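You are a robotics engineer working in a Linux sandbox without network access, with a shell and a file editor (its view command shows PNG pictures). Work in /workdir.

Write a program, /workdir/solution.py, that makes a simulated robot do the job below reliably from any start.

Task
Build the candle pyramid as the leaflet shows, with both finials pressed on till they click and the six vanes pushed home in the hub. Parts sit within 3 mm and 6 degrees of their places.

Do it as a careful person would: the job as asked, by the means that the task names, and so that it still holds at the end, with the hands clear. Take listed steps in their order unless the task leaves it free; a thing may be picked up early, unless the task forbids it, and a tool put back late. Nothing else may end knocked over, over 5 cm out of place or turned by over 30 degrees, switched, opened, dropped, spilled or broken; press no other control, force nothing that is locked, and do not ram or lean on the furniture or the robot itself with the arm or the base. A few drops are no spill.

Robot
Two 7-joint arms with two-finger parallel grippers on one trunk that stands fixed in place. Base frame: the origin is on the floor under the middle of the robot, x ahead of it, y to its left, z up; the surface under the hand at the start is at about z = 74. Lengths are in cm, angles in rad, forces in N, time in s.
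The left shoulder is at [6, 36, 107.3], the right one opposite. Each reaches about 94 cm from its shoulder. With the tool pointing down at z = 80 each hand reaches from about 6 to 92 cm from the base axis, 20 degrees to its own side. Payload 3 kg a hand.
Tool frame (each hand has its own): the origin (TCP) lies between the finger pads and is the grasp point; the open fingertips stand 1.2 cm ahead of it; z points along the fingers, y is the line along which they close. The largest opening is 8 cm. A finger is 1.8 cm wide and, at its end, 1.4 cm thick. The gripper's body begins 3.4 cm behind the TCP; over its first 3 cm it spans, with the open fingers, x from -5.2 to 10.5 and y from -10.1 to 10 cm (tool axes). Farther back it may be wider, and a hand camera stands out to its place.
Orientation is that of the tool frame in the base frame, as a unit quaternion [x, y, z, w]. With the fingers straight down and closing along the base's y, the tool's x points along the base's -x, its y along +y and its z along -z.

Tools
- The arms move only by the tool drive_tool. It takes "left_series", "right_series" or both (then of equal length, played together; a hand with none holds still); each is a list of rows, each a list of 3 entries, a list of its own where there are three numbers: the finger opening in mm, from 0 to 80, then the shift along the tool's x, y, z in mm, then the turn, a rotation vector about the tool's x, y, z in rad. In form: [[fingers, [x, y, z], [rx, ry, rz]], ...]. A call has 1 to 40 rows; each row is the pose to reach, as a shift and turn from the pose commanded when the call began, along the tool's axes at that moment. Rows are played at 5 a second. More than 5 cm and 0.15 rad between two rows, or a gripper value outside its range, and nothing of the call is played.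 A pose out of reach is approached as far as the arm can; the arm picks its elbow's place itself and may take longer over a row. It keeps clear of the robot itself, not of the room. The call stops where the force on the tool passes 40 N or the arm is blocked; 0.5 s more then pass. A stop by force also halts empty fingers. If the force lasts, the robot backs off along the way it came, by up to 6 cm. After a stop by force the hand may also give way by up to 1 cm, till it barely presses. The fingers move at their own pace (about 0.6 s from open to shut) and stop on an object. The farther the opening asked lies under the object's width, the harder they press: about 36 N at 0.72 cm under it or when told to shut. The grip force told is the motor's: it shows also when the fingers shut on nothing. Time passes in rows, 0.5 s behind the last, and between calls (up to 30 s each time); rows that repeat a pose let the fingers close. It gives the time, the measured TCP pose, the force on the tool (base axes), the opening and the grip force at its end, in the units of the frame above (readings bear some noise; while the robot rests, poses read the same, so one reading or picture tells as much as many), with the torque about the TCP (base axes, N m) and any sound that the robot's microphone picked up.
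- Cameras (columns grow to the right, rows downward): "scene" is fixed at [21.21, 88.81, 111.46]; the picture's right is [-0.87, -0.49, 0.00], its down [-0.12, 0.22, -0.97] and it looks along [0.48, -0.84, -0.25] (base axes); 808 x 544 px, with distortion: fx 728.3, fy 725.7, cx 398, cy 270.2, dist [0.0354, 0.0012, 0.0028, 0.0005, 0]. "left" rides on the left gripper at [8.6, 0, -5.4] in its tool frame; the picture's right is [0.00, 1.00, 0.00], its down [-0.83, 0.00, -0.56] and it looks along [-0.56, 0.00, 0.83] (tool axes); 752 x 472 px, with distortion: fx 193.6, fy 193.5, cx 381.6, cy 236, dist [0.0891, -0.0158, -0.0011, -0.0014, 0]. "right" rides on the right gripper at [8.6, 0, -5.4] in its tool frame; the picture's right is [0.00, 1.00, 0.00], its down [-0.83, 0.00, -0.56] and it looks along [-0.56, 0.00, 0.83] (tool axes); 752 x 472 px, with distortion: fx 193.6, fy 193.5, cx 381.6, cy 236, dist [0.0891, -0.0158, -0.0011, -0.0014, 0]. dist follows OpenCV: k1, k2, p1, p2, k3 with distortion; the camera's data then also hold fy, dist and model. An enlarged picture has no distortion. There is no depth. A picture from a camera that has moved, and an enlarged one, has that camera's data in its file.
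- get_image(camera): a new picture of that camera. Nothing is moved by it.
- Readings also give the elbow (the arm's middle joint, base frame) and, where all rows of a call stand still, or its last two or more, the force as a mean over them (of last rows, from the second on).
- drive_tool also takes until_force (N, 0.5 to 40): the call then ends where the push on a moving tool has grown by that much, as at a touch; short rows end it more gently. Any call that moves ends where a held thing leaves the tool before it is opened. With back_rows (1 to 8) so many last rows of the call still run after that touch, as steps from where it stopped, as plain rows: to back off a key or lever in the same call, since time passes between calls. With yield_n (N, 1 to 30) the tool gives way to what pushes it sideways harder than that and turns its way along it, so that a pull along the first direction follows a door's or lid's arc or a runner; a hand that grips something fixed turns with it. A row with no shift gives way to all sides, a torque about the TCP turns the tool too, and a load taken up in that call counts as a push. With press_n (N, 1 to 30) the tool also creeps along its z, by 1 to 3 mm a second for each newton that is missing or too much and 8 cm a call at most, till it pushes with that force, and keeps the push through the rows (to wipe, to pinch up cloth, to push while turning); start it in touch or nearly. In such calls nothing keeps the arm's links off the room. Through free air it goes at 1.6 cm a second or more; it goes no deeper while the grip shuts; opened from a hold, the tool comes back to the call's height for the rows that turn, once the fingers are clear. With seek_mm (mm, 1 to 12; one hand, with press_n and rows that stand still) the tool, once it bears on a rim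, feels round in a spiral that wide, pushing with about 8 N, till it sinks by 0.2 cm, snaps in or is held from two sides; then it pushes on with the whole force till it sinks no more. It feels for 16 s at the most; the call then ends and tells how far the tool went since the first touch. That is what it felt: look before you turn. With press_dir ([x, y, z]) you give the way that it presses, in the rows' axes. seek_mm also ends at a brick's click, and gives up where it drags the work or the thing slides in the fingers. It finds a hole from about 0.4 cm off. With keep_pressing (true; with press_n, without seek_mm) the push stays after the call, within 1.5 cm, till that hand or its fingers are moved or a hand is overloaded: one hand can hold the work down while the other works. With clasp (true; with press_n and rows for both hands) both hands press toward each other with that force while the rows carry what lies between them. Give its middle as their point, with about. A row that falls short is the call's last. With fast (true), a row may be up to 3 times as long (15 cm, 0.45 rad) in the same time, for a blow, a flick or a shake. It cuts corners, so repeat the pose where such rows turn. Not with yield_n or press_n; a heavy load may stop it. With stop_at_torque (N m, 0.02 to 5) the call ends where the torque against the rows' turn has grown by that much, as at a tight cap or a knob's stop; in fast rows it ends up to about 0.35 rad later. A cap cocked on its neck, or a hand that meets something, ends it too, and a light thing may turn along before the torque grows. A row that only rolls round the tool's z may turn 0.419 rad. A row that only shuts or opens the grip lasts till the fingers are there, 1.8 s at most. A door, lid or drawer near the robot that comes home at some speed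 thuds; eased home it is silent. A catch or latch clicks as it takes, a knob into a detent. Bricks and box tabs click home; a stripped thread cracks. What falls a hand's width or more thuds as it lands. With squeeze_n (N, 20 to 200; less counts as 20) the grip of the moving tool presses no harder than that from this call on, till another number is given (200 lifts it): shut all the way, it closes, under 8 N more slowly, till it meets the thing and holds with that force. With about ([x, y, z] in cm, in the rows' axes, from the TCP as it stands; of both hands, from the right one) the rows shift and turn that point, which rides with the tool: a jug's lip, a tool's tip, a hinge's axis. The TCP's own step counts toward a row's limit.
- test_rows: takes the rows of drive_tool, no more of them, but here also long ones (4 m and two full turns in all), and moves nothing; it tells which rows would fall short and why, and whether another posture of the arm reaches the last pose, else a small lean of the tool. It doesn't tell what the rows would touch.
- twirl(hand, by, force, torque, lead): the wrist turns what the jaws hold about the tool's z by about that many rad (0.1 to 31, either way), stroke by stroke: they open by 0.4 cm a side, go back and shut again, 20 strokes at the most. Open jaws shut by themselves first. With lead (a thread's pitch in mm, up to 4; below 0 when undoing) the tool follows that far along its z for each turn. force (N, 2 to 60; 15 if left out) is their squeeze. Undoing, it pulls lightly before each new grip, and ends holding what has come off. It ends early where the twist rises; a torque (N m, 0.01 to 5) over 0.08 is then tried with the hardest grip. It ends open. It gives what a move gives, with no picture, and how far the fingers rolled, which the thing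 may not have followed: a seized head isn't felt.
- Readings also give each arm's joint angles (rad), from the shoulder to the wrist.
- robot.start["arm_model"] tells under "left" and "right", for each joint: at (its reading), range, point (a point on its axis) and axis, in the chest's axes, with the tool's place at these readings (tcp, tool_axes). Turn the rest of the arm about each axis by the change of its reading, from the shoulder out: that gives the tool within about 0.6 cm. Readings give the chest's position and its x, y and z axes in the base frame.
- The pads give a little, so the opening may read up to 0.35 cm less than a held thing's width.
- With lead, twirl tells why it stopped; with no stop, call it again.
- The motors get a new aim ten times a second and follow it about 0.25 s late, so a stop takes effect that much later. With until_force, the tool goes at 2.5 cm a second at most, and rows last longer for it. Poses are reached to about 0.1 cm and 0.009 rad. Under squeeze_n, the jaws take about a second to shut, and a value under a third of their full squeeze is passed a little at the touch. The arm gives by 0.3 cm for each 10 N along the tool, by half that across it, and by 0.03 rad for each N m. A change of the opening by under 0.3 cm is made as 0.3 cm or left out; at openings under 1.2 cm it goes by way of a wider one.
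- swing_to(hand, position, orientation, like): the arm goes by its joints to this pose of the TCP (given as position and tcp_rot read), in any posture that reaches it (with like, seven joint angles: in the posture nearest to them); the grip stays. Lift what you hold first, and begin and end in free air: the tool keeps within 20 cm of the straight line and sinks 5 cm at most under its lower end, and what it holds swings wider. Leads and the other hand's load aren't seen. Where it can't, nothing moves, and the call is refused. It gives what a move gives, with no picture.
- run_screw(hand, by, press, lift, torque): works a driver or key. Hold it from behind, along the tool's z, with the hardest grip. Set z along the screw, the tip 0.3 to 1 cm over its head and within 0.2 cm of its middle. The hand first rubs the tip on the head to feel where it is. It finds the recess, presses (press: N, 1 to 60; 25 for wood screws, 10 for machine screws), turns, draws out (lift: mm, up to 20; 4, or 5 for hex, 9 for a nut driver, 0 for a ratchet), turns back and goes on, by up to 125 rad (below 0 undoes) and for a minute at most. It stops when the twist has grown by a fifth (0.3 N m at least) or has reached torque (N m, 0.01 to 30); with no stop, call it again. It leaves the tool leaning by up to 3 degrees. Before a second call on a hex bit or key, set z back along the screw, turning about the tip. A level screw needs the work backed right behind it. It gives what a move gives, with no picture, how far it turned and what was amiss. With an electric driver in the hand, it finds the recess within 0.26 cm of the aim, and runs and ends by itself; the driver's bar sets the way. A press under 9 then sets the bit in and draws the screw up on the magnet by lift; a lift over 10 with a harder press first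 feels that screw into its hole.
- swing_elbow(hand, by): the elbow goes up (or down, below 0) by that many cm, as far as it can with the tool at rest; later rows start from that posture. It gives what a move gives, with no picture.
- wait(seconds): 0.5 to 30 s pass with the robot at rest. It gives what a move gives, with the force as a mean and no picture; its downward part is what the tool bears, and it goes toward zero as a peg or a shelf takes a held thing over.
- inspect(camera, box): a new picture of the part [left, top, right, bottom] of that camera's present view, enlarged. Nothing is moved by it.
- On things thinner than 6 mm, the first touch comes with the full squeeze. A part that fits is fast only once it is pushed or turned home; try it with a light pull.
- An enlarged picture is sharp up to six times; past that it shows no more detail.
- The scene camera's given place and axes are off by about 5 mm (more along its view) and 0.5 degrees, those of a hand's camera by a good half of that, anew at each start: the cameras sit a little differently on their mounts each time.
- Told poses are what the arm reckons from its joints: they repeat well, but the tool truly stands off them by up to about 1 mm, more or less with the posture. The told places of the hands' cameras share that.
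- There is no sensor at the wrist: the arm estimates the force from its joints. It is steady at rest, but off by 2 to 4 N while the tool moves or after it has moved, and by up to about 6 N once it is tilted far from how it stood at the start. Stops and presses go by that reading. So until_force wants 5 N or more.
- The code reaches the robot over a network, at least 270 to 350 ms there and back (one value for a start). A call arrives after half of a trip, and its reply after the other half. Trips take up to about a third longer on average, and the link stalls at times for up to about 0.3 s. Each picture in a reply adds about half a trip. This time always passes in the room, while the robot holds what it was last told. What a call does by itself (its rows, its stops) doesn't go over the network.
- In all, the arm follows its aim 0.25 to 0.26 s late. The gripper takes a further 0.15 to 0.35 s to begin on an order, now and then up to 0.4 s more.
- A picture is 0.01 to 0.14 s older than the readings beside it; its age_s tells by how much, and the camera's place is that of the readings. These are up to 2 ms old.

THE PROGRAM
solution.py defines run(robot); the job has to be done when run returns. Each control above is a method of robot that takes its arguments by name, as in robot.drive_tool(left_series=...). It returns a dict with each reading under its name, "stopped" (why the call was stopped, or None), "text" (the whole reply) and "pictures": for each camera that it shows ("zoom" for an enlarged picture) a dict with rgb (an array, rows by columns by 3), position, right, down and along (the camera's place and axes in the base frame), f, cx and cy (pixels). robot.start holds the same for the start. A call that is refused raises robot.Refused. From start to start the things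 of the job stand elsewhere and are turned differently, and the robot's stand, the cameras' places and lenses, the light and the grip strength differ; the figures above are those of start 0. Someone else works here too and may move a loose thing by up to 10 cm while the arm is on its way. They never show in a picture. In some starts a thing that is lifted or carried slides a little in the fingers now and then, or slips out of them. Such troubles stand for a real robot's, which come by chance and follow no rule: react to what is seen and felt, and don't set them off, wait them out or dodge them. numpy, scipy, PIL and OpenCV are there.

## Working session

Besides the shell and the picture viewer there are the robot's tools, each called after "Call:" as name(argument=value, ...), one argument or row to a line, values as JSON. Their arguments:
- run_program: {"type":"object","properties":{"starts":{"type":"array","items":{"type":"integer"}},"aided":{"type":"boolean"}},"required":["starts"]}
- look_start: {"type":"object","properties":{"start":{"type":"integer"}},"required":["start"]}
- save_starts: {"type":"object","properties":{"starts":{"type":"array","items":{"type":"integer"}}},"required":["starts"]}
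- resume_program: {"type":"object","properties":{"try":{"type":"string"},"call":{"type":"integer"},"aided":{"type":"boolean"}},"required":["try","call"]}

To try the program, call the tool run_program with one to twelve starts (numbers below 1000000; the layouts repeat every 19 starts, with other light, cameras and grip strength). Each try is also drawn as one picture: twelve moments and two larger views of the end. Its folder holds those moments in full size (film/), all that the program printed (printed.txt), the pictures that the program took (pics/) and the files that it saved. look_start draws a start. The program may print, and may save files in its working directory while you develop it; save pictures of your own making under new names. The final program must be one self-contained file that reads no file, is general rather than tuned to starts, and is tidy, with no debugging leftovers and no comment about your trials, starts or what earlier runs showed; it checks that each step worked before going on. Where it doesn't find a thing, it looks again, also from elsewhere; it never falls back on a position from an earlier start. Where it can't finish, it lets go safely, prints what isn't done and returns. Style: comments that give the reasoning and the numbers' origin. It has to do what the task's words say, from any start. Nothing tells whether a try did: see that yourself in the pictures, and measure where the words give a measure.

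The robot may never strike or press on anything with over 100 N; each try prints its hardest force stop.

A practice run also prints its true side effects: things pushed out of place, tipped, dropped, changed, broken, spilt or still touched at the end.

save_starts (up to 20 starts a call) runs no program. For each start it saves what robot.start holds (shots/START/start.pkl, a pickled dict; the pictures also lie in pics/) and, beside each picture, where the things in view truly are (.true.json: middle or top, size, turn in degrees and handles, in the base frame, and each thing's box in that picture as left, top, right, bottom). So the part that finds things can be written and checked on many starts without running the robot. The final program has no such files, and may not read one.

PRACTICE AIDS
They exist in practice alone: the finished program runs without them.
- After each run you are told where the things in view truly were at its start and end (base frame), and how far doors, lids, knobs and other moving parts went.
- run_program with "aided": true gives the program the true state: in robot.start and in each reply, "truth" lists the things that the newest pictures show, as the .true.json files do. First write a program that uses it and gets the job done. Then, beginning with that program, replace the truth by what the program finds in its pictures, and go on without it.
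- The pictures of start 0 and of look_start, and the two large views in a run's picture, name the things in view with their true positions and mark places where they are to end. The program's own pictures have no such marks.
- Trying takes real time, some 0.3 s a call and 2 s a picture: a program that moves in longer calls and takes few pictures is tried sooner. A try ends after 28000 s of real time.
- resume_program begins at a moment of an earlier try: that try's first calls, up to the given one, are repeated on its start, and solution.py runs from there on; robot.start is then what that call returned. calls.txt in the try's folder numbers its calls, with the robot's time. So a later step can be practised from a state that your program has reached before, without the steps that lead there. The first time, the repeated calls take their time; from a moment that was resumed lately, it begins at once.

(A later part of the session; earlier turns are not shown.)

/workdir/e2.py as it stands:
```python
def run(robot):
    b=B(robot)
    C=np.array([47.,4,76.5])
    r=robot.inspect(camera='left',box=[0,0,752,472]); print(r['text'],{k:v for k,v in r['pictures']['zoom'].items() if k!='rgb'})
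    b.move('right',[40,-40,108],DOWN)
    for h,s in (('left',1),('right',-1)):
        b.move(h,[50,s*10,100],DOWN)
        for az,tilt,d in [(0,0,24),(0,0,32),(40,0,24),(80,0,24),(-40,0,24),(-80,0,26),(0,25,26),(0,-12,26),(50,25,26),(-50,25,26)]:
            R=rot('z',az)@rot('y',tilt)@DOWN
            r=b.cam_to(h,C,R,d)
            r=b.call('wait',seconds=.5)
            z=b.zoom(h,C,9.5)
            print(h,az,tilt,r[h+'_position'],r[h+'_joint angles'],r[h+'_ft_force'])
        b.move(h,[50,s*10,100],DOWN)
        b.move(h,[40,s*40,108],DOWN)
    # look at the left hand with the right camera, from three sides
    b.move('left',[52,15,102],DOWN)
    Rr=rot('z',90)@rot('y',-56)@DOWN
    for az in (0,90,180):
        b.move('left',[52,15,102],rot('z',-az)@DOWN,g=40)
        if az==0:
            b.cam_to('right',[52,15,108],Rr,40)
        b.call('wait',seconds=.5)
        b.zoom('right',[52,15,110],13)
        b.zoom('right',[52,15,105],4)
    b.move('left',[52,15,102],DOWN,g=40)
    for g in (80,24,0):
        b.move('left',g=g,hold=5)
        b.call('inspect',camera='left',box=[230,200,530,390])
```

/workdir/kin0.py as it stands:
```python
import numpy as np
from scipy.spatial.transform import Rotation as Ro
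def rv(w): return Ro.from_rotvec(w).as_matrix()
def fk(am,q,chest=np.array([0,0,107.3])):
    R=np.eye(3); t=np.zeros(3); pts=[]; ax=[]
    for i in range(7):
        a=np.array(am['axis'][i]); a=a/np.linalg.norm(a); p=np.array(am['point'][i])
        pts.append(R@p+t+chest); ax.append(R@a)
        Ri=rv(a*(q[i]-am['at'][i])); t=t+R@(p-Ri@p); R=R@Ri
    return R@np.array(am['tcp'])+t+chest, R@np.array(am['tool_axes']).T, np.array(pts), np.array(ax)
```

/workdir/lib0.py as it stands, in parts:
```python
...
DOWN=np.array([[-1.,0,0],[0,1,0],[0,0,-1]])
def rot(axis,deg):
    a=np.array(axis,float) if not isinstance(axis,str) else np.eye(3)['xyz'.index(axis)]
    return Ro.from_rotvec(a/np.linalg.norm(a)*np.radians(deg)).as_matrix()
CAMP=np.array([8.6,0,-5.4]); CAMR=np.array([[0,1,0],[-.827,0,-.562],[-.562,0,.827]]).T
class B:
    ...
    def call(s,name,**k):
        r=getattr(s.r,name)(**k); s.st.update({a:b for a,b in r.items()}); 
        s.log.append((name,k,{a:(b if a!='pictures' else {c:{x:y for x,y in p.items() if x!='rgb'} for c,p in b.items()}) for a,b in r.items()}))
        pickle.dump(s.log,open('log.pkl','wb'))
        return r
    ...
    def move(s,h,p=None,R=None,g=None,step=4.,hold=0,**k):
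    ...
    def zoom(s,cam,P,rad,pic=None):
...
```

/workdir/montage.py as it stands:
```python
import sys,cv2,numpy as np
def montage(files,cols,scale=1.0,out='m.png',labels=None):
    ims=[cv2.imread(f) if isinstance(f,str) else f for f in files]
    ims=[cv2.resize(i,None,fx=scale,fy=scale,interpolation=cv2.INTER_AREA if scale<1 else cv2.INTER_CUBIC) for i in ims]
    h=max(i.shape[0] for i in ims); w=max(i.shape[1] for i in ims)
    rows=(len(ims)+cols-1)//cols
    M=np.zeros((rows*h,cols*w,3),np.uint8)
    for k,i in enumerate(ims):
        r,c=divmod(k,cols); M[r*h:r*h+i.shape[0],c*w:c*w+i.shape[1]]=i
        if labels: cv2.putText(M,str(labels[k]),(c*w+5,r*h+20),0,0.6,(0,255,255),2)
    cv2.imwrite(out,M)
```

```bash
cd /workdir
cat > dv.py <<'E'
import numpy as np, cv2, json, glob, pickle
from scipy.spatial.transform import Rotation as Ro
from scipy.optimize import least_squares
np.set_printoptions(precision=3,suppress=True,linewidth=200)
def rv(w): return Ro.from_rotvec(w).as_matrix()
class V:
    def __init__(s,png):
        s.name=png; s.bgr=cv2.imread(png); j=json.load(open(png[:-4]+'.json')); s.j=j
        s.p=np.array(j['position']); R=np.array([j['right'],j['down'],j['along']]).T
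        u,_,vt=np.linalg.svd(R); s.R=u@vt; s.f=j['f']; s.c=np.array([j['cx'],j['cy']])
        s.p0=s.p.copy(); s.R0=s.R.copy()
        s.img=cv2.GaussianBlur(s.bgr.astype(np.float32),(0,0),0.8)
    def proj(s,P,p=None,R=None):
        q=(np.atleast_2d(P)-(s.p if p is None else p))@(s.R if R is None else R); return s.c+s.f*q[:,:2]/q[:,2:]
    def ray(s,uv):
        uv=np.atleast_2d(uv); return np.c_[(uv-s.c)/s.f,np.ones(len(uv))]@s.R.T
    def back(s,uv,z):
        d=s.ray(uv); return s.p+d*((z-s.p[2])/d[:,2])[:,None]
    def edge(s,uv,n,rng,sig=None):
        t=np.arange(-rng-1,rng+1.01,.5); X=(uv[:,None]+n[:,None]*t[None,:,None]).astype(np.float32)
        S=cv2.remap(s.img,X[...,0],X[...,1],cv2.INTER_CUBIC,borderMode=cv2.BORDER_REPLICATE)
        g=np.linalg.norm(S[:,2:]-S[:,:-2],axis=2); t=t[1:-1]
        w=g*np.exp(-.5*(t/(sig or rng))**2); w[:,0]=w[:,-1]=0
        w[:,1:-1]*=(g[:,1:-1]>=g[:,2:])&(g[:,1:-1]>=g[:,:-2])
        k=np.clip(w.argmax(1),1,len(t)-2); i=np.arange(len(k))
        a,b,c=g[i,k-1],g[i,k],g[i,k+1]; d=.5*(a-c)/np.minimum(a-2*b+c,-1e-6)
        H,W=s.img.shape[:2]
        ok=(w.max(1)>3)&(uv[:,0]>3)&(uv[:,0]<W-4)&(uv[:,1]>3)&(uv[:,1]<H-4)
        return t[k]+.5*np.clip(d,-1,1),ok,b
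def draw(v,uv,col=(0,255,0),k=1,im=None):
    im=cv2.resize(v.bgr,None,fx=k,fy=k,interpolation=cv2.INTER_CUBIC) if im is None else im
    for u in uv:
        x,y=np.round((u+.5)*k-.5).astype(int)
        if 0<=x<im.shape[1] and 0<=y<im.shape[0]: im[y,x]=col
    return im
E
python3 - <<'E'
from dv import *
v=V('runs/003_start0/pics/003_zoom.png')
print(v.back(np.array([[205,102],[460,80],[266,378],[491,362]]),77.8)-[73,-.7,0])
print(v.back(np.array([[196,246],[533,218]]),76.3)-[73,-.7,0], v.back(np.array([[361,236]]),76.9)-[73,-.7,0])
print(v.back(np.array([[429,80],[491,80],[440,80],[480,80]]),77.8))
print(v.back(np.array([[338,236],[385,236]]),76.9))
print(v.back(np.array([[521,218],[546,218]]),76.3))
E
```

```text
[[-5.331 -5.21  77.8  ]
 [-6.159  4.232 77.8  ]
 [ 5.738 -4.092 77.8  ]
 [ 4.989  5.21  77.8  ]]
[[ 0.508 -7.018 76.3  ]
 [-0.729  6.911 76.3  ]] [[-0.081 -0.015 76.9  ]]
[[66.847  2.395 77.8  ]
 [66.836  4.668 77.8  ]
 [66.845  2.799 77.8  ]
 [66.838  4.265 77.8  ]]
[[72.923 -1.641 76.9  ]
 [72.915  0.252 76.9  ]]
[[72.273  5.72  76.3  ]
 [72.268  6.742 76.3  ]]
```

```bash
cd /workdir; cat > ba1.py <<'E'
from dv import *
from kin0 import fk
import sys
fs=sorted(glob.glob('runs/004_start8/pics/*zoom*.png'))[1:21]
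Vs=[V(f) for f in fs]
L=pickle.load(open('runs/004_start8/log.pkl','rb')); S=pickle.load(open('shots/8/start.pkl','rb'))
rd=[L[i-1][2] for i,(n,k,r) in enumerate(L) if n=='inspect' and L[i-1][0]=='wait'][:20]
th=np.linspace(0,2*np.pi,48,endpoint=False); C=np.c_[np.cos(th),np.sin(th),0*th]; T=np.c_[-np.sin(th),np.cos(th),0*th]
names='cupR cupA cupZ cupRo cupRi bZ bR bRi hD hZ hR'.split()
sh0=np.array([7.3,50,3.8,1.14,.9,2.9,.94,.42,7,2.3,.52])
def model(sh):
    R,A,cz,ro,ri,bz,br,bri,hd,hz,hr=sh; A=np.radians(A); P=[]
    for a in (A,np.pi-A,np.pi+A,-A):
        c=np.array([R*np.cos(a),R*np.sin(a),cz]); P+=[c+C*ro,c+C*ri]
    P+=[C*br+[0,0,bz],C*bri+[0,0,bz],C*hr+[hd,0,hz],C*hr+[-hd,0,hz]]
    return np.vstack(P)
TT=np.tile(T,(12,1))
def cam(v,x): return v.p0+v.R0@x[:3], v.R0@rv(x[3:6])
# free pose per view first
def place(P,b): return P@rv([0,0,b[2]]).T+[b[0],b[1],74]
b0=np.array([47.1,4.1,np.radians(-120)])
def assoc(v,P,Tn,rng):
    uv=v.proj(P); t=v.proj(P+Tn*.01)-uv; n=np.c_[-t[:,1],t[:,0]]; n/=np.linalg.norm(n,axis=1)[:,None]
    d,ok,_=v.edge(uv,n,rng); return uv+n*d[:,None],n,ok
xs=np.zeros((20,6)); sh=sh0.copy()
Tw=TT@rv([0,0,b0[2]]).T
for i,v in enumerate(Vs):
    P=place(model(sh),b0); uv=v.proj(P)
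    G=np.sqrt((cv2.Sobel(v.img,-1,1,0)**2+cv2.Sobel(v.img,-1,0,1)**2).sum(2)); G=cv2.GaussianBlur(np.minimum(G,150),(0,0),1)
    best=max(((G[np.clip(uv[:,1]+dy,0,471).astype(int),np.clip(uv[:,0]+dx,0,751).astype(int)].mean(),dx,dy) for dx in range(-25,26) for dy in range(-25,26)))
    xs[i,3:5]=best[2]/v.f,-best[1]/v.f
    v.p,v.R=cam(v,xs[i])
for rng in (3,3,2,2,2):
    A=[assoc(v,place(model(sh),b0),Tw,rng) for v in Vs]
    def res(z):
        s=z[:11].copy(); s[8]=7; s[2]=3.8; P=place(model(s),b0); o=[]
        for v,(e,n,ok),x in zip(Vs,A,z[11:].reshape(-1,6)):
            o.append(((v.proj(P,*cam(v,x))-e)*n).sum(1)[ok])
        return np.concatenate(o)
    r=least_squares(res,np.r_[sh,xs.ravel()],loss='cauchy',f_scale=.4,max_nfev=6,x_scale='jac')
    sh=r.x[:11]; sh[8]=7; sh[2]=3.8; xs=r.x[11:].reshape(-1,6)
    for v,x in zip(Vs,xs): v.p,v.R=cam(v,x)
    print(dict(zip(names,sh.round(3).tolist())),np.median(abs(r.fun)))
print(xs*[1,1,1,57.3,57.3,57.3])
pickle.dump((sh,xs,A),open('tmp/ba1.pkl','wb'))
cv2.imwrite('tmp/a.png',draw(Vs[2],Vs[2].proj(place(model(sh),b0)),k=2))
E
time python3 ba1.py
```

```text
{'cupR': 7.316, 'cupA': 50.003, 'cupZ': 3.8, 'cupRo': 1.139, 'cupRi': 0.894, 'bZ': 2.89, 'bR': 0.955, 'bRi': 0.411, 'hD': 7.0, 'hZ': 2.324, 'hR': 0.514} 0.739821218205421
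{'cupR': 7.358, 'cupA': 50.007, 'cupZ': 3.8, 'cupRo': 1.146, 'cupRi': 0.868, 'bZ': 2.912, 'bR': 0.957, 'bRi': 0.411, 'hD': 7.0, 'hZ': 2.399, 'hR': 0.505} 0.4144146435903422
{'cupR': 7.4, 'cupA': 50.001, 'cupZ': 3.8, 'cupRo': 1.155, 'cupRi': 0.869, 'bZ': 2.905, 'bR': 0.962, 'bRi': 0.414, 'hD': 7.0, 'hZ': 2.419, 'hR': 0.527} 0.32005456529283194
{'cupR': 7.4, 'cupA': 50.001, 'cupZ': 3.8, 'cupRo': 1.155, 'cupRi': 0.869, 'bZ': 2.905, 'bR': 0.962, 'bRi': 0.414, 'hD': 7.0, 'hZ': 2.419, 'hR': 0.527} 0.31603957712650665
{'cupR': 7.4, 'cupA': 50.001, 'cupZ': 3.8, 'cupRo': 1.155, 'cupRi': 0.869, 'bZ': 2.905, 'bR': 0.962, 'bRi': 0.414, 'hD': 7.0, 'hZ': 2.419, 'hR': 0.527} 0.31603957712650665
[[ 0.116  0.029 -0.213 -0.637  0.425 -0.233]
 [ 0.03   0.    -0.338 -0.601  0.5    0.039]
 [ 0.019  0.078 -0.149 -0.62   0.482 -0.027]
 [ 0.032  0.112 -0.283 -0.366  0.165 -0.064]
 [ 0.089 -0.038 -0.184 -0.726  0.673 -0.026]
 [ 0.005 -0.015 -0.265 -0.426  0.814  0.067]
 [ 0.026 -0.006 -0.246 -0.796  0.558 -0.091]
 [ 0.059  0.03  -0.178 -0.602  0.509 -0.01 ]
 [ 0.005 -0.022 -0.299 -0.86   0.361 -0.025]
 [-0.006  0.026 -0.229 -0.496  0.842 -0.004]
 [-0.009 -0.121 -0.077 -0.32   0.183 -0.396]
 [-0.077 -0.131 -0.034 -0.316  0.209 -0.402]
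 [ 0.    -0.13  -0.088 -0.269  0.191 -0.382]
 [ 0.033 -0.167 -0.106 -0.203  0.113 -0.401]
 [-0.009 -0.099 -0.041 -0.314  0.287 -0.308]
 [ 0.027 -0.068 -0.086 -0.184  0.231 -0.324]
 [ 0.09  -0.054 -0.051 -0.181 -0.067 -0.427]
 [-0.058 -0.102 -0.085 -0.291  0.311 -0.252]
 [ 0.066 -0.09  -0.092 -0.094 -0.073 -0.461]
 [ 0.142 -0.123  0.107 -0.408 -0.114 -0.5  ]]
real	0m4.339s
user	0m6.166s
sys	0m0.275s
```

View /workdir/tmp/a.png

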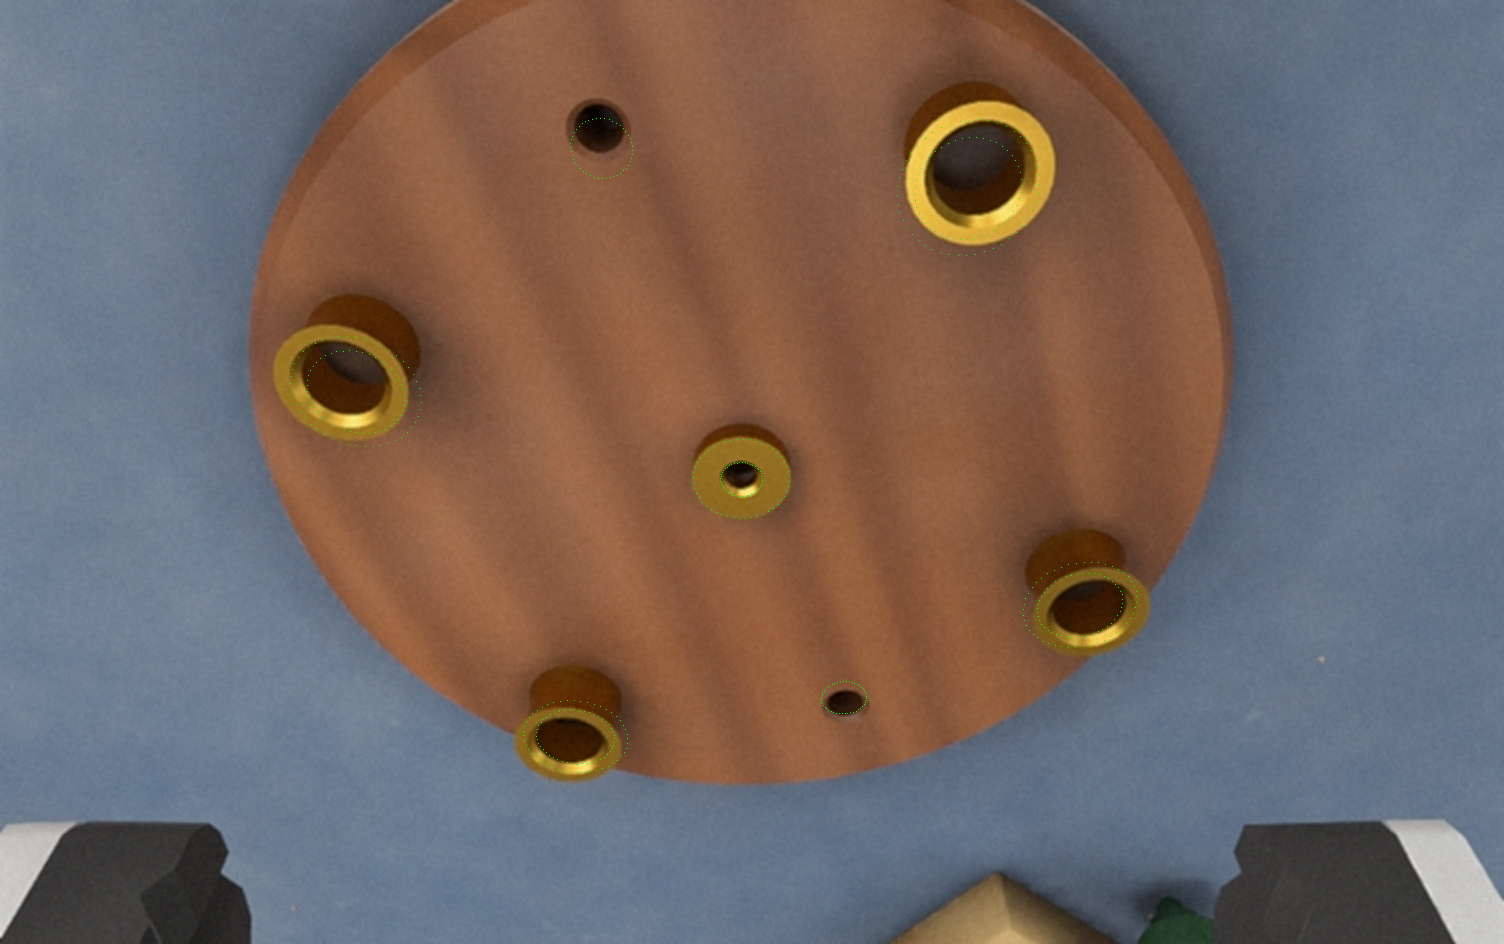

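```bash
cd /workdir; python3 - <<'E'
import re
s=open('ba1.py').read()
a=s.index("for i,v in enumerate(Vs):"); b=s.index("for rng in (3,3")
s=s[:a]+'''obs=[]
def cen(sh):
    R,A,cz=sh[:3]; A=np.radians(A)
    return np.array([[R*np.cos(a),R*np.sin(a),cz] for a in (A,np.pi-A,np.pi+A,-A)]+[[0,0,sh[5]],[sh[8],0,sh[9]-.1],[-sh[8],0,sh[9]-.1]])
for i,v in enumerate(Vs):
    B,G,R=v.img.transpose(2,0,1)+1
    m=((G/R>.72)&(B/G<.55)&(R>70)).astype(np.uint8); m=cv2.morphologyEx(m,cv2.MORPH_CLOSE,np.ones((3,3)))
    cs=[cv2.convexHull(c) for c in cv2.findContours(m,cv2.RETR_EXTERNAL,cv2.CHAIN_APPROX_NONE)[0] if len(c)>60]
    ce=np.array([(lambda M:(M['m10']/M['m00'],M['m01']/M['m00']))(cv2.moments(c)) for c in cs])
    uv=v.proj(place(cen(sh),b0))[:5]; d=np.linalg.norm(uv[:,None]-ce[None],axis=2)
    obs.append((ce[d.argmin(1)],(d.min(1)<30)&(uv[:,1]>30)))
def res(z):
    s=sh.copy(); s[[0,1,5]]=z[:3]; P=place(cen(s),b0)[:5]
    return np.concatenate([(v.proj(P,*cam(v,z[3+6*(i//10):9+6*(i//10)]))-o)[k].ravel() for i,(v,(o,k)) in enumerate(zip(Vs,obs))])
r=least_squares(res,np.r_[sh[[0,1,5]],np.zeros(12)],loss='cauchy'); print(r.x,np.median(abs(r.fun)))
sh[[0,1,5]]=r.x[:3]
for i,v in enumerate(Vs):
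    xs[i]=r.x[3+6*(i//10):9+6*(i//10)]; v.p,v.R=cam(v,xs[i])
'''+s[b:]
s=s.replace("(3,3,2,2,2)","(4,3,3,2,2,2)").replace("max_nfev=6","max_nfev=15").replace("s[8]=7; s[2]=3.8","s[0]=7.6; s[2]=3.8").replace("sh[8]=7; sh[2]=3.8","sh[0]=7.6; sh[2]=3.8")
open('ba1.py','w').write(s)
E
time python3 ba1.py
```

```text
[ 7.498 50.103  2.918  0.231  0.246  0.407 -0.004  0.002 -0.009  0.128 -0.082 -0.426 -0.004 -0.002 -0.008] 0.6198042995728059
{'cupR': 7.6, 'cupA': 50.03, 'cupZ': 3.8, 'cupRo': 1.183, 'cupRi': 0.891, 'bZ': 2.872, 'bR': 0.977, 'bRi': 0.407, 'hD': 7.133, 'hZ': 2.252, 'hR': 0.448} 0.26721065873426164
{'cupR': 7.6, 'cupA': 50.002, 'cupZ': 3.8, 'cupRo': 1.185, 'cupRi': 0.892, 'bZ': 2.876, 'bR': 0.978, 'bRi': 0.415, 'hD': 7.189, 'hZ': 2.226, 'hR': 0.417} 0.1397334078075329
{'cupR': 7.6, 'cupA': 50.0, 'cupZ': 3.8, 'cupRo': 1.185, 'cupRi': 0.892, 'bZ': 2.876, 'bR': 0.978, 'bRi': 0.416, 'hD': 7.19, 'hZ': 2.226, 'hR': 0.418} 0.12295758926298246
{'cupR': 7.6, 'cupA': 49.999, 'cupZ': 3.8, 'cupRo': 1.185, 'cupRi': 0.892, 'bZ': 2.878, 'bR': 0.978, 'bRi': 0.418, 'hD': 7.19, 'hZ': 2.226, 'hR': 0.418} 0.1204299815047625
{'cupR': 7.6, 'cupA': 50.0, 'cupZ': 3.8, 'cupRo': 1.185, 'cupRi': 0.892, 'bZ': 2.877, 'bR': 0.978, 'bRi': 0.418, 'hD': 7.19, 'hZ': 2.226, 'hR': 0.418} 0.11874289354678307
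{'cupR': 7.6, 'cupA': 49.999, 'cupZ': 3.8, 'cupRo': 1.185, 'cupRi': 0.892, 'bZ': 2.877, 'bR': 0.978, 'bRi': 0.418, 'hD': 7.19, 'hZ': 2.226, 'hR': 0.418} 0.12003315569836645
[[ 0.111  0.272  0.099 -0.061  0.449 -0.484]
 [ 0.068  0.309 -0.117 -0.039  0.437 -0.505]
 [ 0.043  0.313  0.111 -0.05   0.427 -0.494]
 [-0.067  0.257  0.105 -0.019  0.399 -0.508]
 [ 0.167  0.231  0.054 -0.081  0.478 -0.457]
 [ 0.167  0.146 -0.052 -0.043  0.466 -0.458]
 [ 0.204  0.315  0.016 -0.095  0.181 -0.584]
 [ 0.054  0.258  0.072 -0.079  0.532 -0.403]
 [ 0.099  0.302  0.015 -0.115  0.167 -0.578]
 [ 0.281  0.221 -0.006 -0.063  0.207 -0.568]
 [-0.014 -0.114 -0.73  -0.251  0.2   -0.351]
 [-0.076 -0.126 -0.921 -0.266  0.21  -0.351]
 [ 0.015 -0.14  -0.734 -0.228  0.157 -0.392]
 [ 0.026 -0.169 -0.755 -0.146  0.14  -0.377]
 [-0.017 -0.097 -0.705 -0.246  0.3   -0.309]
 [ 0.011 -0.07  -0.778 -0.138  0.273 -0.291]
 [ 0.076 -0.095 -0.749 -0.246 -0.034 -0.42 ]
 [-0.055 -0.125 -0.777 -0.275  0.303 -0.268]
 [ 0.082 -0.152 -0.771 -0.208 -0.102 -0.453]
 [ 0.093 -0.041 -0.733 -0.189  0.001 -0.421]]
real	0m13.200s
user	0m23.739s
sys	0m0.322s
```

```bash
cd /workdir; sed -i 's/\[0\]=7.6/[0]=7.4/g; s/sh0=np.array(\[7.3,50,3.8,1.14,.9,2.9,.94,.42,7,2.3,.52\])/sh0=np.array([7.4,50,3.8,1.15,.87,2.9,.95,.41,7,2.27,.41])/; s/s\[\[0,1,5\]\]=z\[:3\]; P/P/; s/^sh\[\[0,1,5\]\]=r.x\[:3\]//' ba1.py; cat >> ba1.py <<'E'
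def joint(h,mode):
    idx=range(10) if h=='left' else range(10,20); am=S['arm_model'][h]
    def camp(i,z):
        v=Vs[i]; p,R=v.p0,v.R0
        if mode=='tcp':
            Rt=R@np.array([[0,1,0],[-.827,0,-.562],[-.562,0,.827]]); p=np.array(rd[i][h+'_position'])+Rt@[8.6,0,-5.4]
        if mode=='joints':
            _,_,pts,ax=fk(am,rd[i][h+'_joint angles'])
            for j in range(1,6):
                D=rv(ax[j]*z[9+j]); p=pts[j]+D@(p-pts[j]); R=D@R
        return p+R@z[:3]-[0,0,z[9]],R@rv(z[3:6])
    def res(z):
        P=place(model(sh),b0+z[6:9]); o=[]
        for i in idx:
            e,n,ok=A[i]; o.append(((Vs[i].proj(P,*camp(i,z))-e)*n).sum(1)[ok])
        return np.r_[np.concatenate(o),z[10:]*1000]
    r=least_squares(res,np.r_[xs[idx[0]],np.zeros(9)],loss='cauchy',f_scale=.6,x_scale='jac'); z=r.x
    print(h,mode,z[:3],z[3:6]*57.3,z[6:10],z[10:]*1000,np.median(abs(r.fun)))
    # where the base centre appears, per view, against the joint fit
    c=np.array([47.1,4.1,77]); out=[]
    for i in idx:
        p,R=camp(i,z); out.append(p+R@Vs[i].R.T@(c-Vs[i].p)-c-[z[6],z[7],0])
    print((np.array(out)*10).T.round(2))
for h in('left','right'):
    for m in('cam','tcp','joints'): joint(h,m)
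E
time python3 ba1.py | tail -48 | grep -v "^ \[.\{40,50\}$"
```

```text
{'cupR': 7.4, 'cupA': 50.0, 'cupZ': 3.8, 'cupRo': 1.154, 'cupRi': 0.869, 'bZ': 2.901, 'bR': 0.952, 'bRi': 0.406, 'hD': 7.001, 'hZ': 2.267, 'hR': 0.407} 0.1290410950465692
{'cupR': 7.4, 'cupA': 50.0, 'cupZ': 3.8, 'cupRo': 1.154, 'cupRi': 0.869, 'bZ': 2.902, 'bR': 0.952, 'bRi': 0.407, 'hD': 7.001, 'hZ': 2.267, 'hR': 0.407} 0.1235462418785176
{'cupR': 7.4, 'cupA': 49.999, 'cupZ': 3.8, 'cupRo': 1.154, 'cupRi': 0.869, 'bZ': 2.902, 'bR': 0.952, 'bRi': 0.407, 'hD': 7.001, 'hZ': 2.267, 'hR': 0.407} 0.12355487839076267
{'cupR': 7.4, 'cupA': 50.0, 'cupZ': 3.8, 'cupRo': 1.154, 'cupRi': 0.869, 'bZ': 2.902, 'bR': 0.952, 'bRi': 0.408, 'hD': 7.001, 'hZ': 2.267, 'hR': 0.407} 0.12445553689416812
[[ 0.114  0.29   0.704 -0.059  0.445 -0.485]
left cam [0.178 0.178 0.638] [-0.107  0.108 -0.015] [-0.133 -0.067 -0.01   0.003] [0. 0. 0. 0. 0.] 0.241904206340188
[[ 0.18  0.05  0.12 -0.11 -0.02  0.69 -0.05  0.04  0.02  0.05]
 [-0.06 -0.03 -0.26  0.01 -0.03  2.42  0.12  0.02 -0.02 -0.03]
 [-0.01 -0.11 -0.13  0.22 -0.21 -0.74  0.03 -0.01  0.05 -0.02]]
left tcp [0.199 0.192 0.591] [-0.095  0.036  0.071] [-0.069 -0.059 -0.012  0.051] [0. 0. 0. 0. 0.] 0.25221066040768375
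[[ 0.18  0.13 -0.03  0.02 -0.14  0.42 -0.05  0.07 -0.    0.18]
 [-0.06 -0.04  0.06  0.04 -0.21  2.66  0.09 -0.07 -0.04  0.11]
 [-0.03 -0.15 -0.15  0.09 -0.17 -0.48  0.03 -0.16  0.17  0.19]]
left joints [0.158 0.146 0.684] [-0.119  0.168  0.004] [-0.081  0.011 -0.007 -0.045] [-0.805 -1.962  1.288  1.078 -1.446] 0.23311017835858822
[[ 0.23  0.08  0.11 -0.11  0.06  0.79 -0.07 -0.02  0.03  0.02]
 [ 0.05 -0.01 -0.14  0.03 -0.04  2.3   0.05  0.02 -0.06 -0.05]
 [-0.04 -0.15 -0.2   0.24 -0.18 -0.71  0.05 -0.04  0.07 -0.04]]
right cam [ 0.221 -0.142 -0.092] [-0.264 -0.227  0.233] [-0.039  0.053 -0.012 -0.012] [0. 0. 0. 0. 0.] 0.272987847553944
[[ 0.11  0.01  0.08  0.13  0.03  0.18 -0.1   0.06 -0.08  0.07]
 [ 0.   -0.05 -0.21  0.15 -0.07 -0.33  0.04 -0.23  0.19  0.21]
 [-0.27 -0.01 -0.09  0.11 -0.13 -0.15  0.2  -0.27  0.1   0.32]]
right tcp [ 0.117 -0.101 -0.155] [-0.218 -0.016 -0.067] [-0.076  0.017 -0.006 -0.013] [0. 0. 0. 0. 0.] 0.28046633252212144
[[-0.11  0.03  0.08  0.08 -0.21  0.11 -0.    0.06 -0.11  0.14]
 [ 0.02 -0.16 -0.08  0.01 -0.18 -0.    0.21 -0.13  0.09  0.08]
 [-0.08 -0.04 -0.    0.19 -0.07  0.14  0.21 -0.09 -0.11 -0.18]]
right joints [ 0.25  -0.103 -0.113] [-0.215 -0.285  0.384] [ 0.053  0.058 -0.015  0.071] [ 0.197 -0.606 -1.811 -1.253  1.014] 0.22784669542459912
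[[ 0.16 -0.06  0.07  0.11  0.1   0.07 -0.09 -0.03 -0.05 -0.01]
 [ 0.08  0.02 -0.15  0.11 -0.04 -0.24 -0.15  0.01  0.09  0.13]
 [-0.27  0.09 -0.11  0.05 -0.12 -0.06  0.12 -0.19  0.1   0.28]]
real	0m18.994s
user	0m34.481s
sys	0m0.395s
```

```bash
cd /workdir
cat > kin1.py <<'E'
def _ry(a):
    c,s,o=np.cos(a),np.sin(a),0*a
    return np.stack([c,o,s,o,o+1,o,-s,o,c],-1).reshape(np.shape(a)+(3,3))
def _rz(a):
    c,s,o=np.cos(a),np.sin(a),0*a
    return np.stack([c,-s,o,s,c,o,o,o,o+1],-1).reshape(np.shape(a)+(3,3))
LO=np.array([-2.86,-1.727,-2.86,.105,-2.86,-.575,-3.647]); HI=np.array([2.86,1.727,2.86,3.036,2.86,3.124,2.076])
SGN={'left':np.array([-1,1,-1,1,-1,1,-1]),'right':np.ones(7)}
SH={'left':np.array([6,36,107.3]),'right':np.array([6,-36,107.3])}
def ik(h,p,R,n=240):
    q7=np.linspace(LO[6],HI[6],n)*SGN[h][6]
    R6=R@_rz(-q7); W=p-SH[h]-R6@np.array([-8.8,0,20.7])
    a,b=np.hypot(8.25,31.6),np.hypot(8.25,38.4)
    with np.errstate(invalid='ignore'):
        q4=np.arccos(((W**2).sum(1)-a*a-b*b)/(2*a*b))+np.arctan2(8.25,31.6)+np.arctan2(8.25,38.4)
        w4=_ry(-q4)@np.array([8.25,0,31.6])+[-8.25,0,38.4]; w6=np.einsum('nji,nj->ni',R6,W)
        d=np.arccos(w4[:,2]/np.hypot(w6[:,0],w6[:,2])); ph=np.arctan2(-w6[:,0],w6[:,2])
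    out=[]
    for q6 in (ph+d,ph-d):
        q6=(q6+1.5)%(2*np.pi)-1.5
        R5=R6@_ry(-q6); w5=np.einsum('nji,nj->ni',R5,W)
        q5=np.arctan2(-w5[:,1]/w4[:,0],w5[:,0]/w4[:,0]); R3=R5@_rz(-q5)@_ry(-q4)
        for s in (1,-1):
            out.append(np.c_[np.arctan2(s*R3[:,1,2],s*R3[:,0,2]),s*np.arccos(np.clip(R3[:,2,2],-1,1)),np.arctan2(s*R3[:,2,1],-s*R3[:,2,0]),q4,q5,q6,q7]*SGN[h])
    q=np.vstack(out); return q[((q>LO+.05)&(q<HI-.05)).all(1)]
def fkn(h,q):
    q=np.atleast_2d(q)*SGN[h]
    R3=_rz(q[:,0])@_ry(q[:,1])@_rz(q[:,2]); E=SH[h]+R3@np.array([8.25,0,31.6]); R4=R3@_ry(q[:,3]); W=E+R4@np.array([-8.25,0,38.4])
    R6=R4@_rz(q[:,4])@_ry(q[:,5]); return W+R6@np.array([-8.8,0,20.7]),R6@_rz(q[:,6]),E,W
def best_q(h,p,R):
    q=ik(h,np.array(p,float),R)
    if not len(q): return None
    _,_,E,W=fkn(h,q); m=np.minimum(q-LO,HI-q)
    return q[np.argmin(-E[:,2]+.3*np.abs(E[:,1])+3*np.abs(q[:,2])+3*np.abs(q[:,0])+(10*np.maximum(0,.4-m)**2).sum(1)*10)]
def swing(b,h,p,R):
    q=best_q(h,p,R)
    if q is None: print('no ik',h,p); return
    t=b.st['time']
    try: r=b.call('swing_to',hand=h,position=list(map(float,p)),orientation=Ro.from_matrix(R).as_quat().tolist(),like=q.tolist())
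    except b.r.Refused as e: print('refused',e); return
    print('swing',h,round(r['time']-t,1),q,np.array(r[h+'_joint angles'])-q,np.array(r[h+'_position'])-p,r['stopped'],[l[:150] for l in r['text'].split('\n') if not l.startswith(('left_','right_','chest','time','left joints','right joints'))])
    return r
def cam_swing(b,h,target,R,dist):
    return swing(b,h,np.array(target)-R@CAMR[:,2]*dist-R@CAMP,R)
E
cat lib0.py kin1.py > tmp/t.py; cat >> tmp/t.py <<'E'
S=pickle.load(open('shots/8/start.pkl','rb'))
for h in ('left','right'):
    p=np.array(S[h+'_position']); R=Ro.from_quat(S[h+'_tcp_rot']).as_matrix()
    t=time.time(); q=ik(h,p,R); print(time.time()-t,len(q),abs(fkn(h,q)[0]-p).max(),abs(fkn(h,q)[1]-R).max(),best_q(h,p,R),S[h+'_joint angles'])
E
python3 tmp/t.py
python3 - <<'E'
from dv import *
import pickle
# table outline in start 8 and 0 from ortho views
def ortho(png,z=74):
    v=V(png); j=v.j; X,Y=np.meshgrid(np.arange(130,0,-.25),np.arange(90,-90,-.25),indexing='ij')
    q=(np.stack([X,Y,0*X+z],-1)-v.p)@v.R; x=q[...,:2]/np.maximum(q[...,2:],1e-3); r2=(x**2).sum(-1,keepdims=True); k=j.get('dist',[0]*5)
    u=v.c+v.f*x*(1+k[0]*r2+k[1]*r2**2); u[(r2[...,0]>4.5)]=-1
    im=cv2.remap(v.bgr,u[...,0].astype('f4'),u[...,1].astype('f4'),cv2.INTER_LINEAR)
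    for g in range(0,130,10): cv2.putText(im,str(g),(0,int((130-g)*4)),0,.4,(0,255,255)); im[int((130-g)*4)-1,::4]=255
    for g in range(-80,90,10): cv2.putText(im,str(g),(int((90-g)*4),10),0,.4,(0,255,255)); im[::4,int((90-g)*4)]=255
    return im
from montage import *
montage([ortho('shots/6/pics/000_scene.png'),ortho('shots/4/pics/000_scene.png'),ortho('shots/15/pics/000_scene.png'),ortho('shots/7/pics/000_scene.png')],2,1,'tmp/a.png')
E
```

```text
0.0011267662048339844 139 2.1316282072803006e-13 2.8568230244134756e-15 [-0.088  0.028  0.477  2.254 -0.017  0.863  0.4  ] [0.307, 0.024, 0.08, 2.253, -0.003, 0.862, 0.389]
0.0005016326904296875 147 5.684341886080802e-14 8.582544397395253e-16 [ 0.038 -0.19   0.147  2.443  0.036  0.889  0.16 ] [0.098, -0.19, 0.087, 2.445, 0.023, 0.887, 0.171]
```

View /workdir/tmp/a.png

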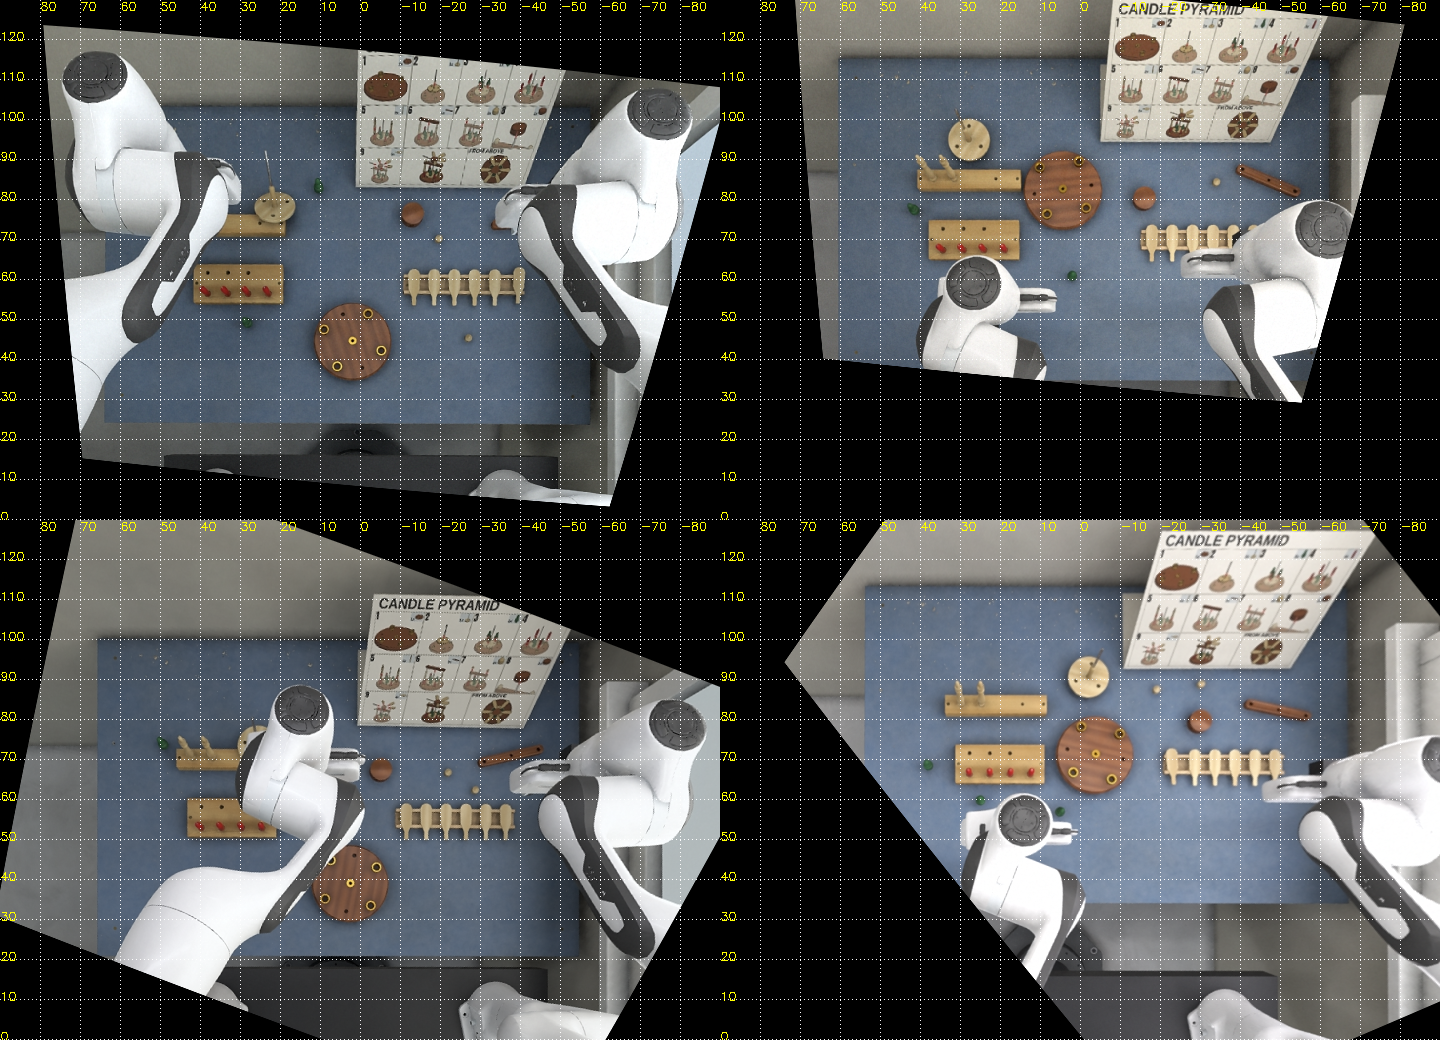

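```bash
cd /workdir
python3 - <<'E'
from dv import *
for c in('left','right'):
    v=V(f'shots/3/pics/000_{c}.png'); k=v.j['dist']
    B,G,R=v.img.transpose(2,0,1); m=(R>B*1.2).astype('u1')
    n,l,st,ce=cv2.connectedComponentsWithStats(m)
    for s,u in zip(st,ce):
        if 30<s[4]<200:
            x=cv2.undistortPoints(np.array([[u]]),np.array([[v.f,0,v.c[0]],[0,v.f,v.c[1]],[0,0,1]]),np.array(k))[0,0]
            print(c,s[4],v.back(x*v.f+v.c,74.9))
E
```

```text
left 47 [[71.131 -5.544 74.9  ]]
left 40 [[78.331 -6.966 74.9  ]]
left 95 [[ 85.918 -13.243  74.9  ]]
left 59 [[ 90.534 -15.806  74.9  ]]
left 31 [[ 91.346 -18.598  74.9  ]]
left 128 [[100.22  -58.025  74.9  ]]
left 77 [[110.306 -57.714  74.9  ]]
left 76 [[112.816 -45.045  74.9  ]]
left 36 [[119.578 -73.192  74.9  ]]
left 47 [[119.874 -89.983  74.9  ]]
left 39 [[ 145.52  -110.988   74.9  ]]
right 45 [[70.921 -5.333 74.9  ]]
right 37 [[78.011 -6.744 74.9  ]]
right 82 [[ 85.52  -10.714  74.9  ]]
right 50 [[90.17  -9.225 74.9  ]]
right 159 [[ 92.988 -23.98   74.9  ]]
right 90 [[100.277 -42.423  74.9  ]]
right 183 [[102.428 -32.989  74.9  ]]
right 188 [[102.804  -6.501  74.9  ]]
right 199 [[109.223 -48.285  74.9  ]]
right 51 [[110.931 -33.55   74.9  ]]
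right 69 [[113.681 -18.263  74.9  ]]
right 34 [[120.833 -41.142  74.9  ]]
right 44 [[121.357 -58.206  74.9  ]]
right 35 [[147.02  -62.304  74.9  ]]
right 34 [[149.962 -57.09   74.9  ]]
```

```bash
cd /workdir; cat > e3.py <<'E'
def run(robot):
    b=B(robot)
    H=lambda az,t=56: rot('z',az)@rot('y',-t)@DOWN
    P=np.array([60,15,100.])
    swing(b,'left',P,DOWN)
    cam_swing(b,'right',P+[0,0,8],H(60),42)
    for az,g in ((60,80),(-30,80),(-30,20),(-120,20)):
        b.grip['left']=g; b.move('left',hold=5)
        swing(b,'left',P,rot('z',az)@DOWN)
        b.zoom('right',P+[0,0,11],15)
        if az==60 or g==20: b.zoom('right',P+[0,0,3],4)
    swing(b,'left',P,DOWN)
    cam_swing(b,'right',P+[0,0,-1],H(60),20)
    for az,g in ((60,30),(-30,30)):
        b.grip['left']=g; b.move('left',hold=5)
        swing(b,'left',P,rot('z',az)@DOWN)
        b.zoom('right',P+[0,0,1.5],3)
    def show(h,p,az,g,zs,rad,keep=False):
        o='right' if h=='left' else 'left'
        R=rot('z',az)@DOWN; p=np.array(p)
        b.grip[h]=g; b.move(h,hold=5)
        swing(b,h,[p[0],p[1],max(p[2]+8,96)],R); b.move(h,p,R,step=2); b.move(h,p,R)
        r=b.move(h,g=0,hold=6,squeeze_n=30); print('gap',r[h+'_finger_gap'],r[h+'_finger_force'],r[h+'_position'])
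        b.move(h,[p[0],p[1],max(p[2]+8,96) if p[2]<84 else 104],R)
        Q=P*[1,1 if h=='left' else -1,1]+[0,0,8]; a=60 if h=='left' else -60
        swing(b,h,Q,rot('z',a-90*np.sign(a))@DOWN)
        for z,t in zs:
            cam_swing(b,o,Q+[0,0,z],H(a,t),20); b.zoom(o,Q+[0,0,z],rad)
        b.zoom(h,Q+[0,0,zs[0][0]],3)
        swing(b,o,[40,-30 if h=='left' else 30,108],DOWN)
        swing(b,h,[p[0],p[1],max(p[2]+8,96) if p[2]<84 else 104],R); b.move(h,p+[0,0,.1],R,step=2,until_force=8)
        b.move(h,g=g,hold=5); b.move(h,[p[0],p[1],100],R)
    swing(b,'right',[40,-30,108],DOWN)
    show('left',[48.9,37.9,77.6],0,50,[(-1,56)],3)
    show('left',[56.4,18,79.3],0,40,[(-2,56)],3)
    show('left',[73.5,30,87.3],90,40,[(-10,56),(-6,56),(-1,56)],3)
    show('left',[73.4,8,89.3],0,40,[(-13.5,56),(-8,56),(-14,85)],3.5)
    swing(b,'left',[40,30,108],DOWN)
    show('right',[71.0,-5.4,75.4],0,50,[(0,56),(0,95)],2)
    show('right',[77.9,-17.7,75.6],90,75,[(0,56),(0,95)],2)
E
cat lib0.py kin1.py e3.py > solution.py
```

```text
(no output)
```

Call:
run_program(
  starts=[3],
)

```text
start 3: the program ran to its end; ended at 303 s after 129 calls; force stops 1, the hardest at 40 N; side effects: none; picture: runs/005_start3/film.png
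truly, at the start (base frame, cm): candle pyramid base middle [51.7, -0.5, 75.9], turned -133.0 degrees; pyramid turntable middle [73.4, 8.0, 82.3], turned 54.0 degrees; little green tree middle [48.9, 37.9, 76.8], turned -50.0 degrees; little green tree middle [84.4, 12.5, 76.8], turned -140.0 degrees; little green tree middle [81.1, 38.1, 76.8], turned -103.0 degrees; red candle middle [56.4, 33.0, 77.7], turned -90.0 degrees; red candle middle [56.4, 28.0, 77.7], turned -90.0 degrees; red candle middle [56.4, 23.0, 77.7], turned -90.0 degrees; red candle middle [56.4, 18.0, 77.7], turned -90.0 degrees; pale pyramid post middle [73.5, 30.0, 82.5], turned -90.0 degrees; pale pyramid post middle [73.5, 35.0, 82.5], turned -90.0 degrees; pyramid crossbar middle [72.7, -29.5, 74.7], turned 169.0 degrees; fan hub middle [77.9, -17.7, 75.2], turned -70.0 degrees; fan vane middle [58.3, -18.0, 75.4], turned 0.0 degrees; fan vane middle [58.3, -23.0, 75.4], turned 0.0 degrees; fan vane middle [58.3, -28.0, 75.4], turned 0.0 degrees
truly, at the end (base frame, cm): candle pyramid base middle [51.7, -0.5, 75.9], turned -133.0 degrees; pyramid turntable middle [73.5, 7.8, 82.3], turned 52.0 degrees; little green tree middle [49.0, 37.8, 76.8], turned -48.0 degrees; little green tree middle [84.4, 12.5, 76.8], turned -140.0 degrees; little green tree middle [81.1, 38.1, 76.8], turned -103.0 degrees; red candle middle [56.4, 33.0, 77.7], turned -90.0 degrees; red candle middle [56.4, 28.0, 77.7], turned -90.0 degrees; red candle middle [56.4, 23.0, 77.7], turned -90.0 degrees; red candle middle [56.4, 18.0, 77.7], turned -90.0 degrees; pale pyramid post middle [73.5, 30.0, 82.6], turned -90.0 degrees; pale pyramid post middle [73.5, 35.0, 82.5], turned -90.0 degrees; pyramid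 crossbar middle [72.7, -29.5, 74.7], turned 169.0 degrees; fan hub middle [78.0, -17.8, 75.2], turned -70.0 degrees; fan vane middle [58.3, -18.0, 75.4], turned 0.0 degrees; fan vane middle [58.3, -23.0, 75.4], turned 0.0 degrees; fan vane middle [58.3, -28.0, 75.4], turned 0.0 degrees
  0.399  0.124  2.276  2.611  1.047 -2.953] [ 0.01  -0.001 -0.009  0.002  0.002  0.005  0.002] [-0.006  0.     0.019] None []
swing right 6.0 [-0.031 -0.662  0.186  2.655  0.126  1.142  0.065] [ 0.001  0.002 -0.001 -0.002 -0.002  0.003  0.   ] [0.   0.01 0.  ] None []
swing left 2.1 [ 0.38   0.62   0.02   1.253 -0.012  1.269  0.4  ] [ 0.027  0.001 -0.036 -0.002  0.017  0.003 -0.007] [-0.01 -0.01  0.01] None []
swing left 3.2 [-0.031 -0.662  0.186  2.655  0.126  1.142  0.065] [ 0.012 -0.001 -0.01   0.003 -0.007 -0.004  0.001] [-0.05  0.01 -0.02] None []
swing right 3.1 [ 0.424  0.635  0.021  1.435 -0.014  1.071  0.448] [-0.014  0.004  0.017 -0.006 -0.005  0.006  0.002] [ 0.01  0.1  -0.04] None []
gap 1.65 26.0 [71.02, -5.47, 75.41]
swing right 2.1 [ 0.346  0.088  0.026  1.935 -0.003  1.119 -0.151] [-0.013 -0.001  0.014  0.001 -0.    -0.004  0.001] [ 0.01 -0.01  0.  ] None []
refused it found no way there; nothing moved
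swing left 5.7 [ 0.343  0.185  0.259  2.321  2.619  1.067 -2.881] [-0.015 -0.     0.015  0.002  0.002 -0.002  0.001] [-0.036  0.008  0.021] None []
swing left 5.9 [-0.031 -0.662  0.186  2.655  0.126  1.142  0.065] [ 0.008  0.002 -0.006 -0.    -0.007 -0.001  0.003] [0.01 0.   0.  ] None []
swing right 2.1 [ 0.424  0.635  0.021  1.435 -0.014  1.071  0.448] [ 0.009  0.002 -0.012 -0.002  0.011  0.002 -0.01 ] [ 0.    0.01 -0.03] None []
swing right 3.3 [ 0.255  0.724 -0.008  1.284  0.006  1.133 -1.324] [-0.037 -0.     0.052  0.002 -0.039 -0.     0.017] [-0.02 -0.01  0.  ] None []
STOP stopped in row 11 (right hand): the force on the tool passed its limit at 40 N (the readings are from after the stop); the commanded pose is now the measured one
gap 5.45 25.9 [77.89, -17.68, 75.65]
swing right 2.5 [ 0.346  0.088  0.026  1.935 -0.003  1.119 -0.151] [ 0.062 -0.001 -0.064  0.002  0.008 -0.002 -0.006] [-0.04 -0.02 -0.02] None ['stops so far: 1, the hardest at 40 N']
refused it found no way there; nothing moved
swing left 5.8 [ 0.343  0.185  0.259  2.321  2.619  1.067 -2.881] [-0.018  0.002  0.017  0.002 -0.001  0.003 -0.002] [-0.006  0.018 -0.019] None ['stops so far: 1, the hardest at 40 N']
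swing left 5.9 [-0.031 -0.662  0.186  2.655  0.126  1.142  0.065] [ 0.008  0.001 -0.006  0.001 -0.006 -0.002  0.003] [ 0.02 -0.01 -0.02] None ['stops so far: 1, the hardest at 40 N']
swing right 2.6 [ 0.255  0.724 -0.008  1.284  0.006  1.133 -1.324] [-0.018  0.004  0.027 -0.006 -0.022  0.007  0.013] [ 0.01  0.05 -0.02] None ['stops so far: 1, the hardest at 40 N']
```

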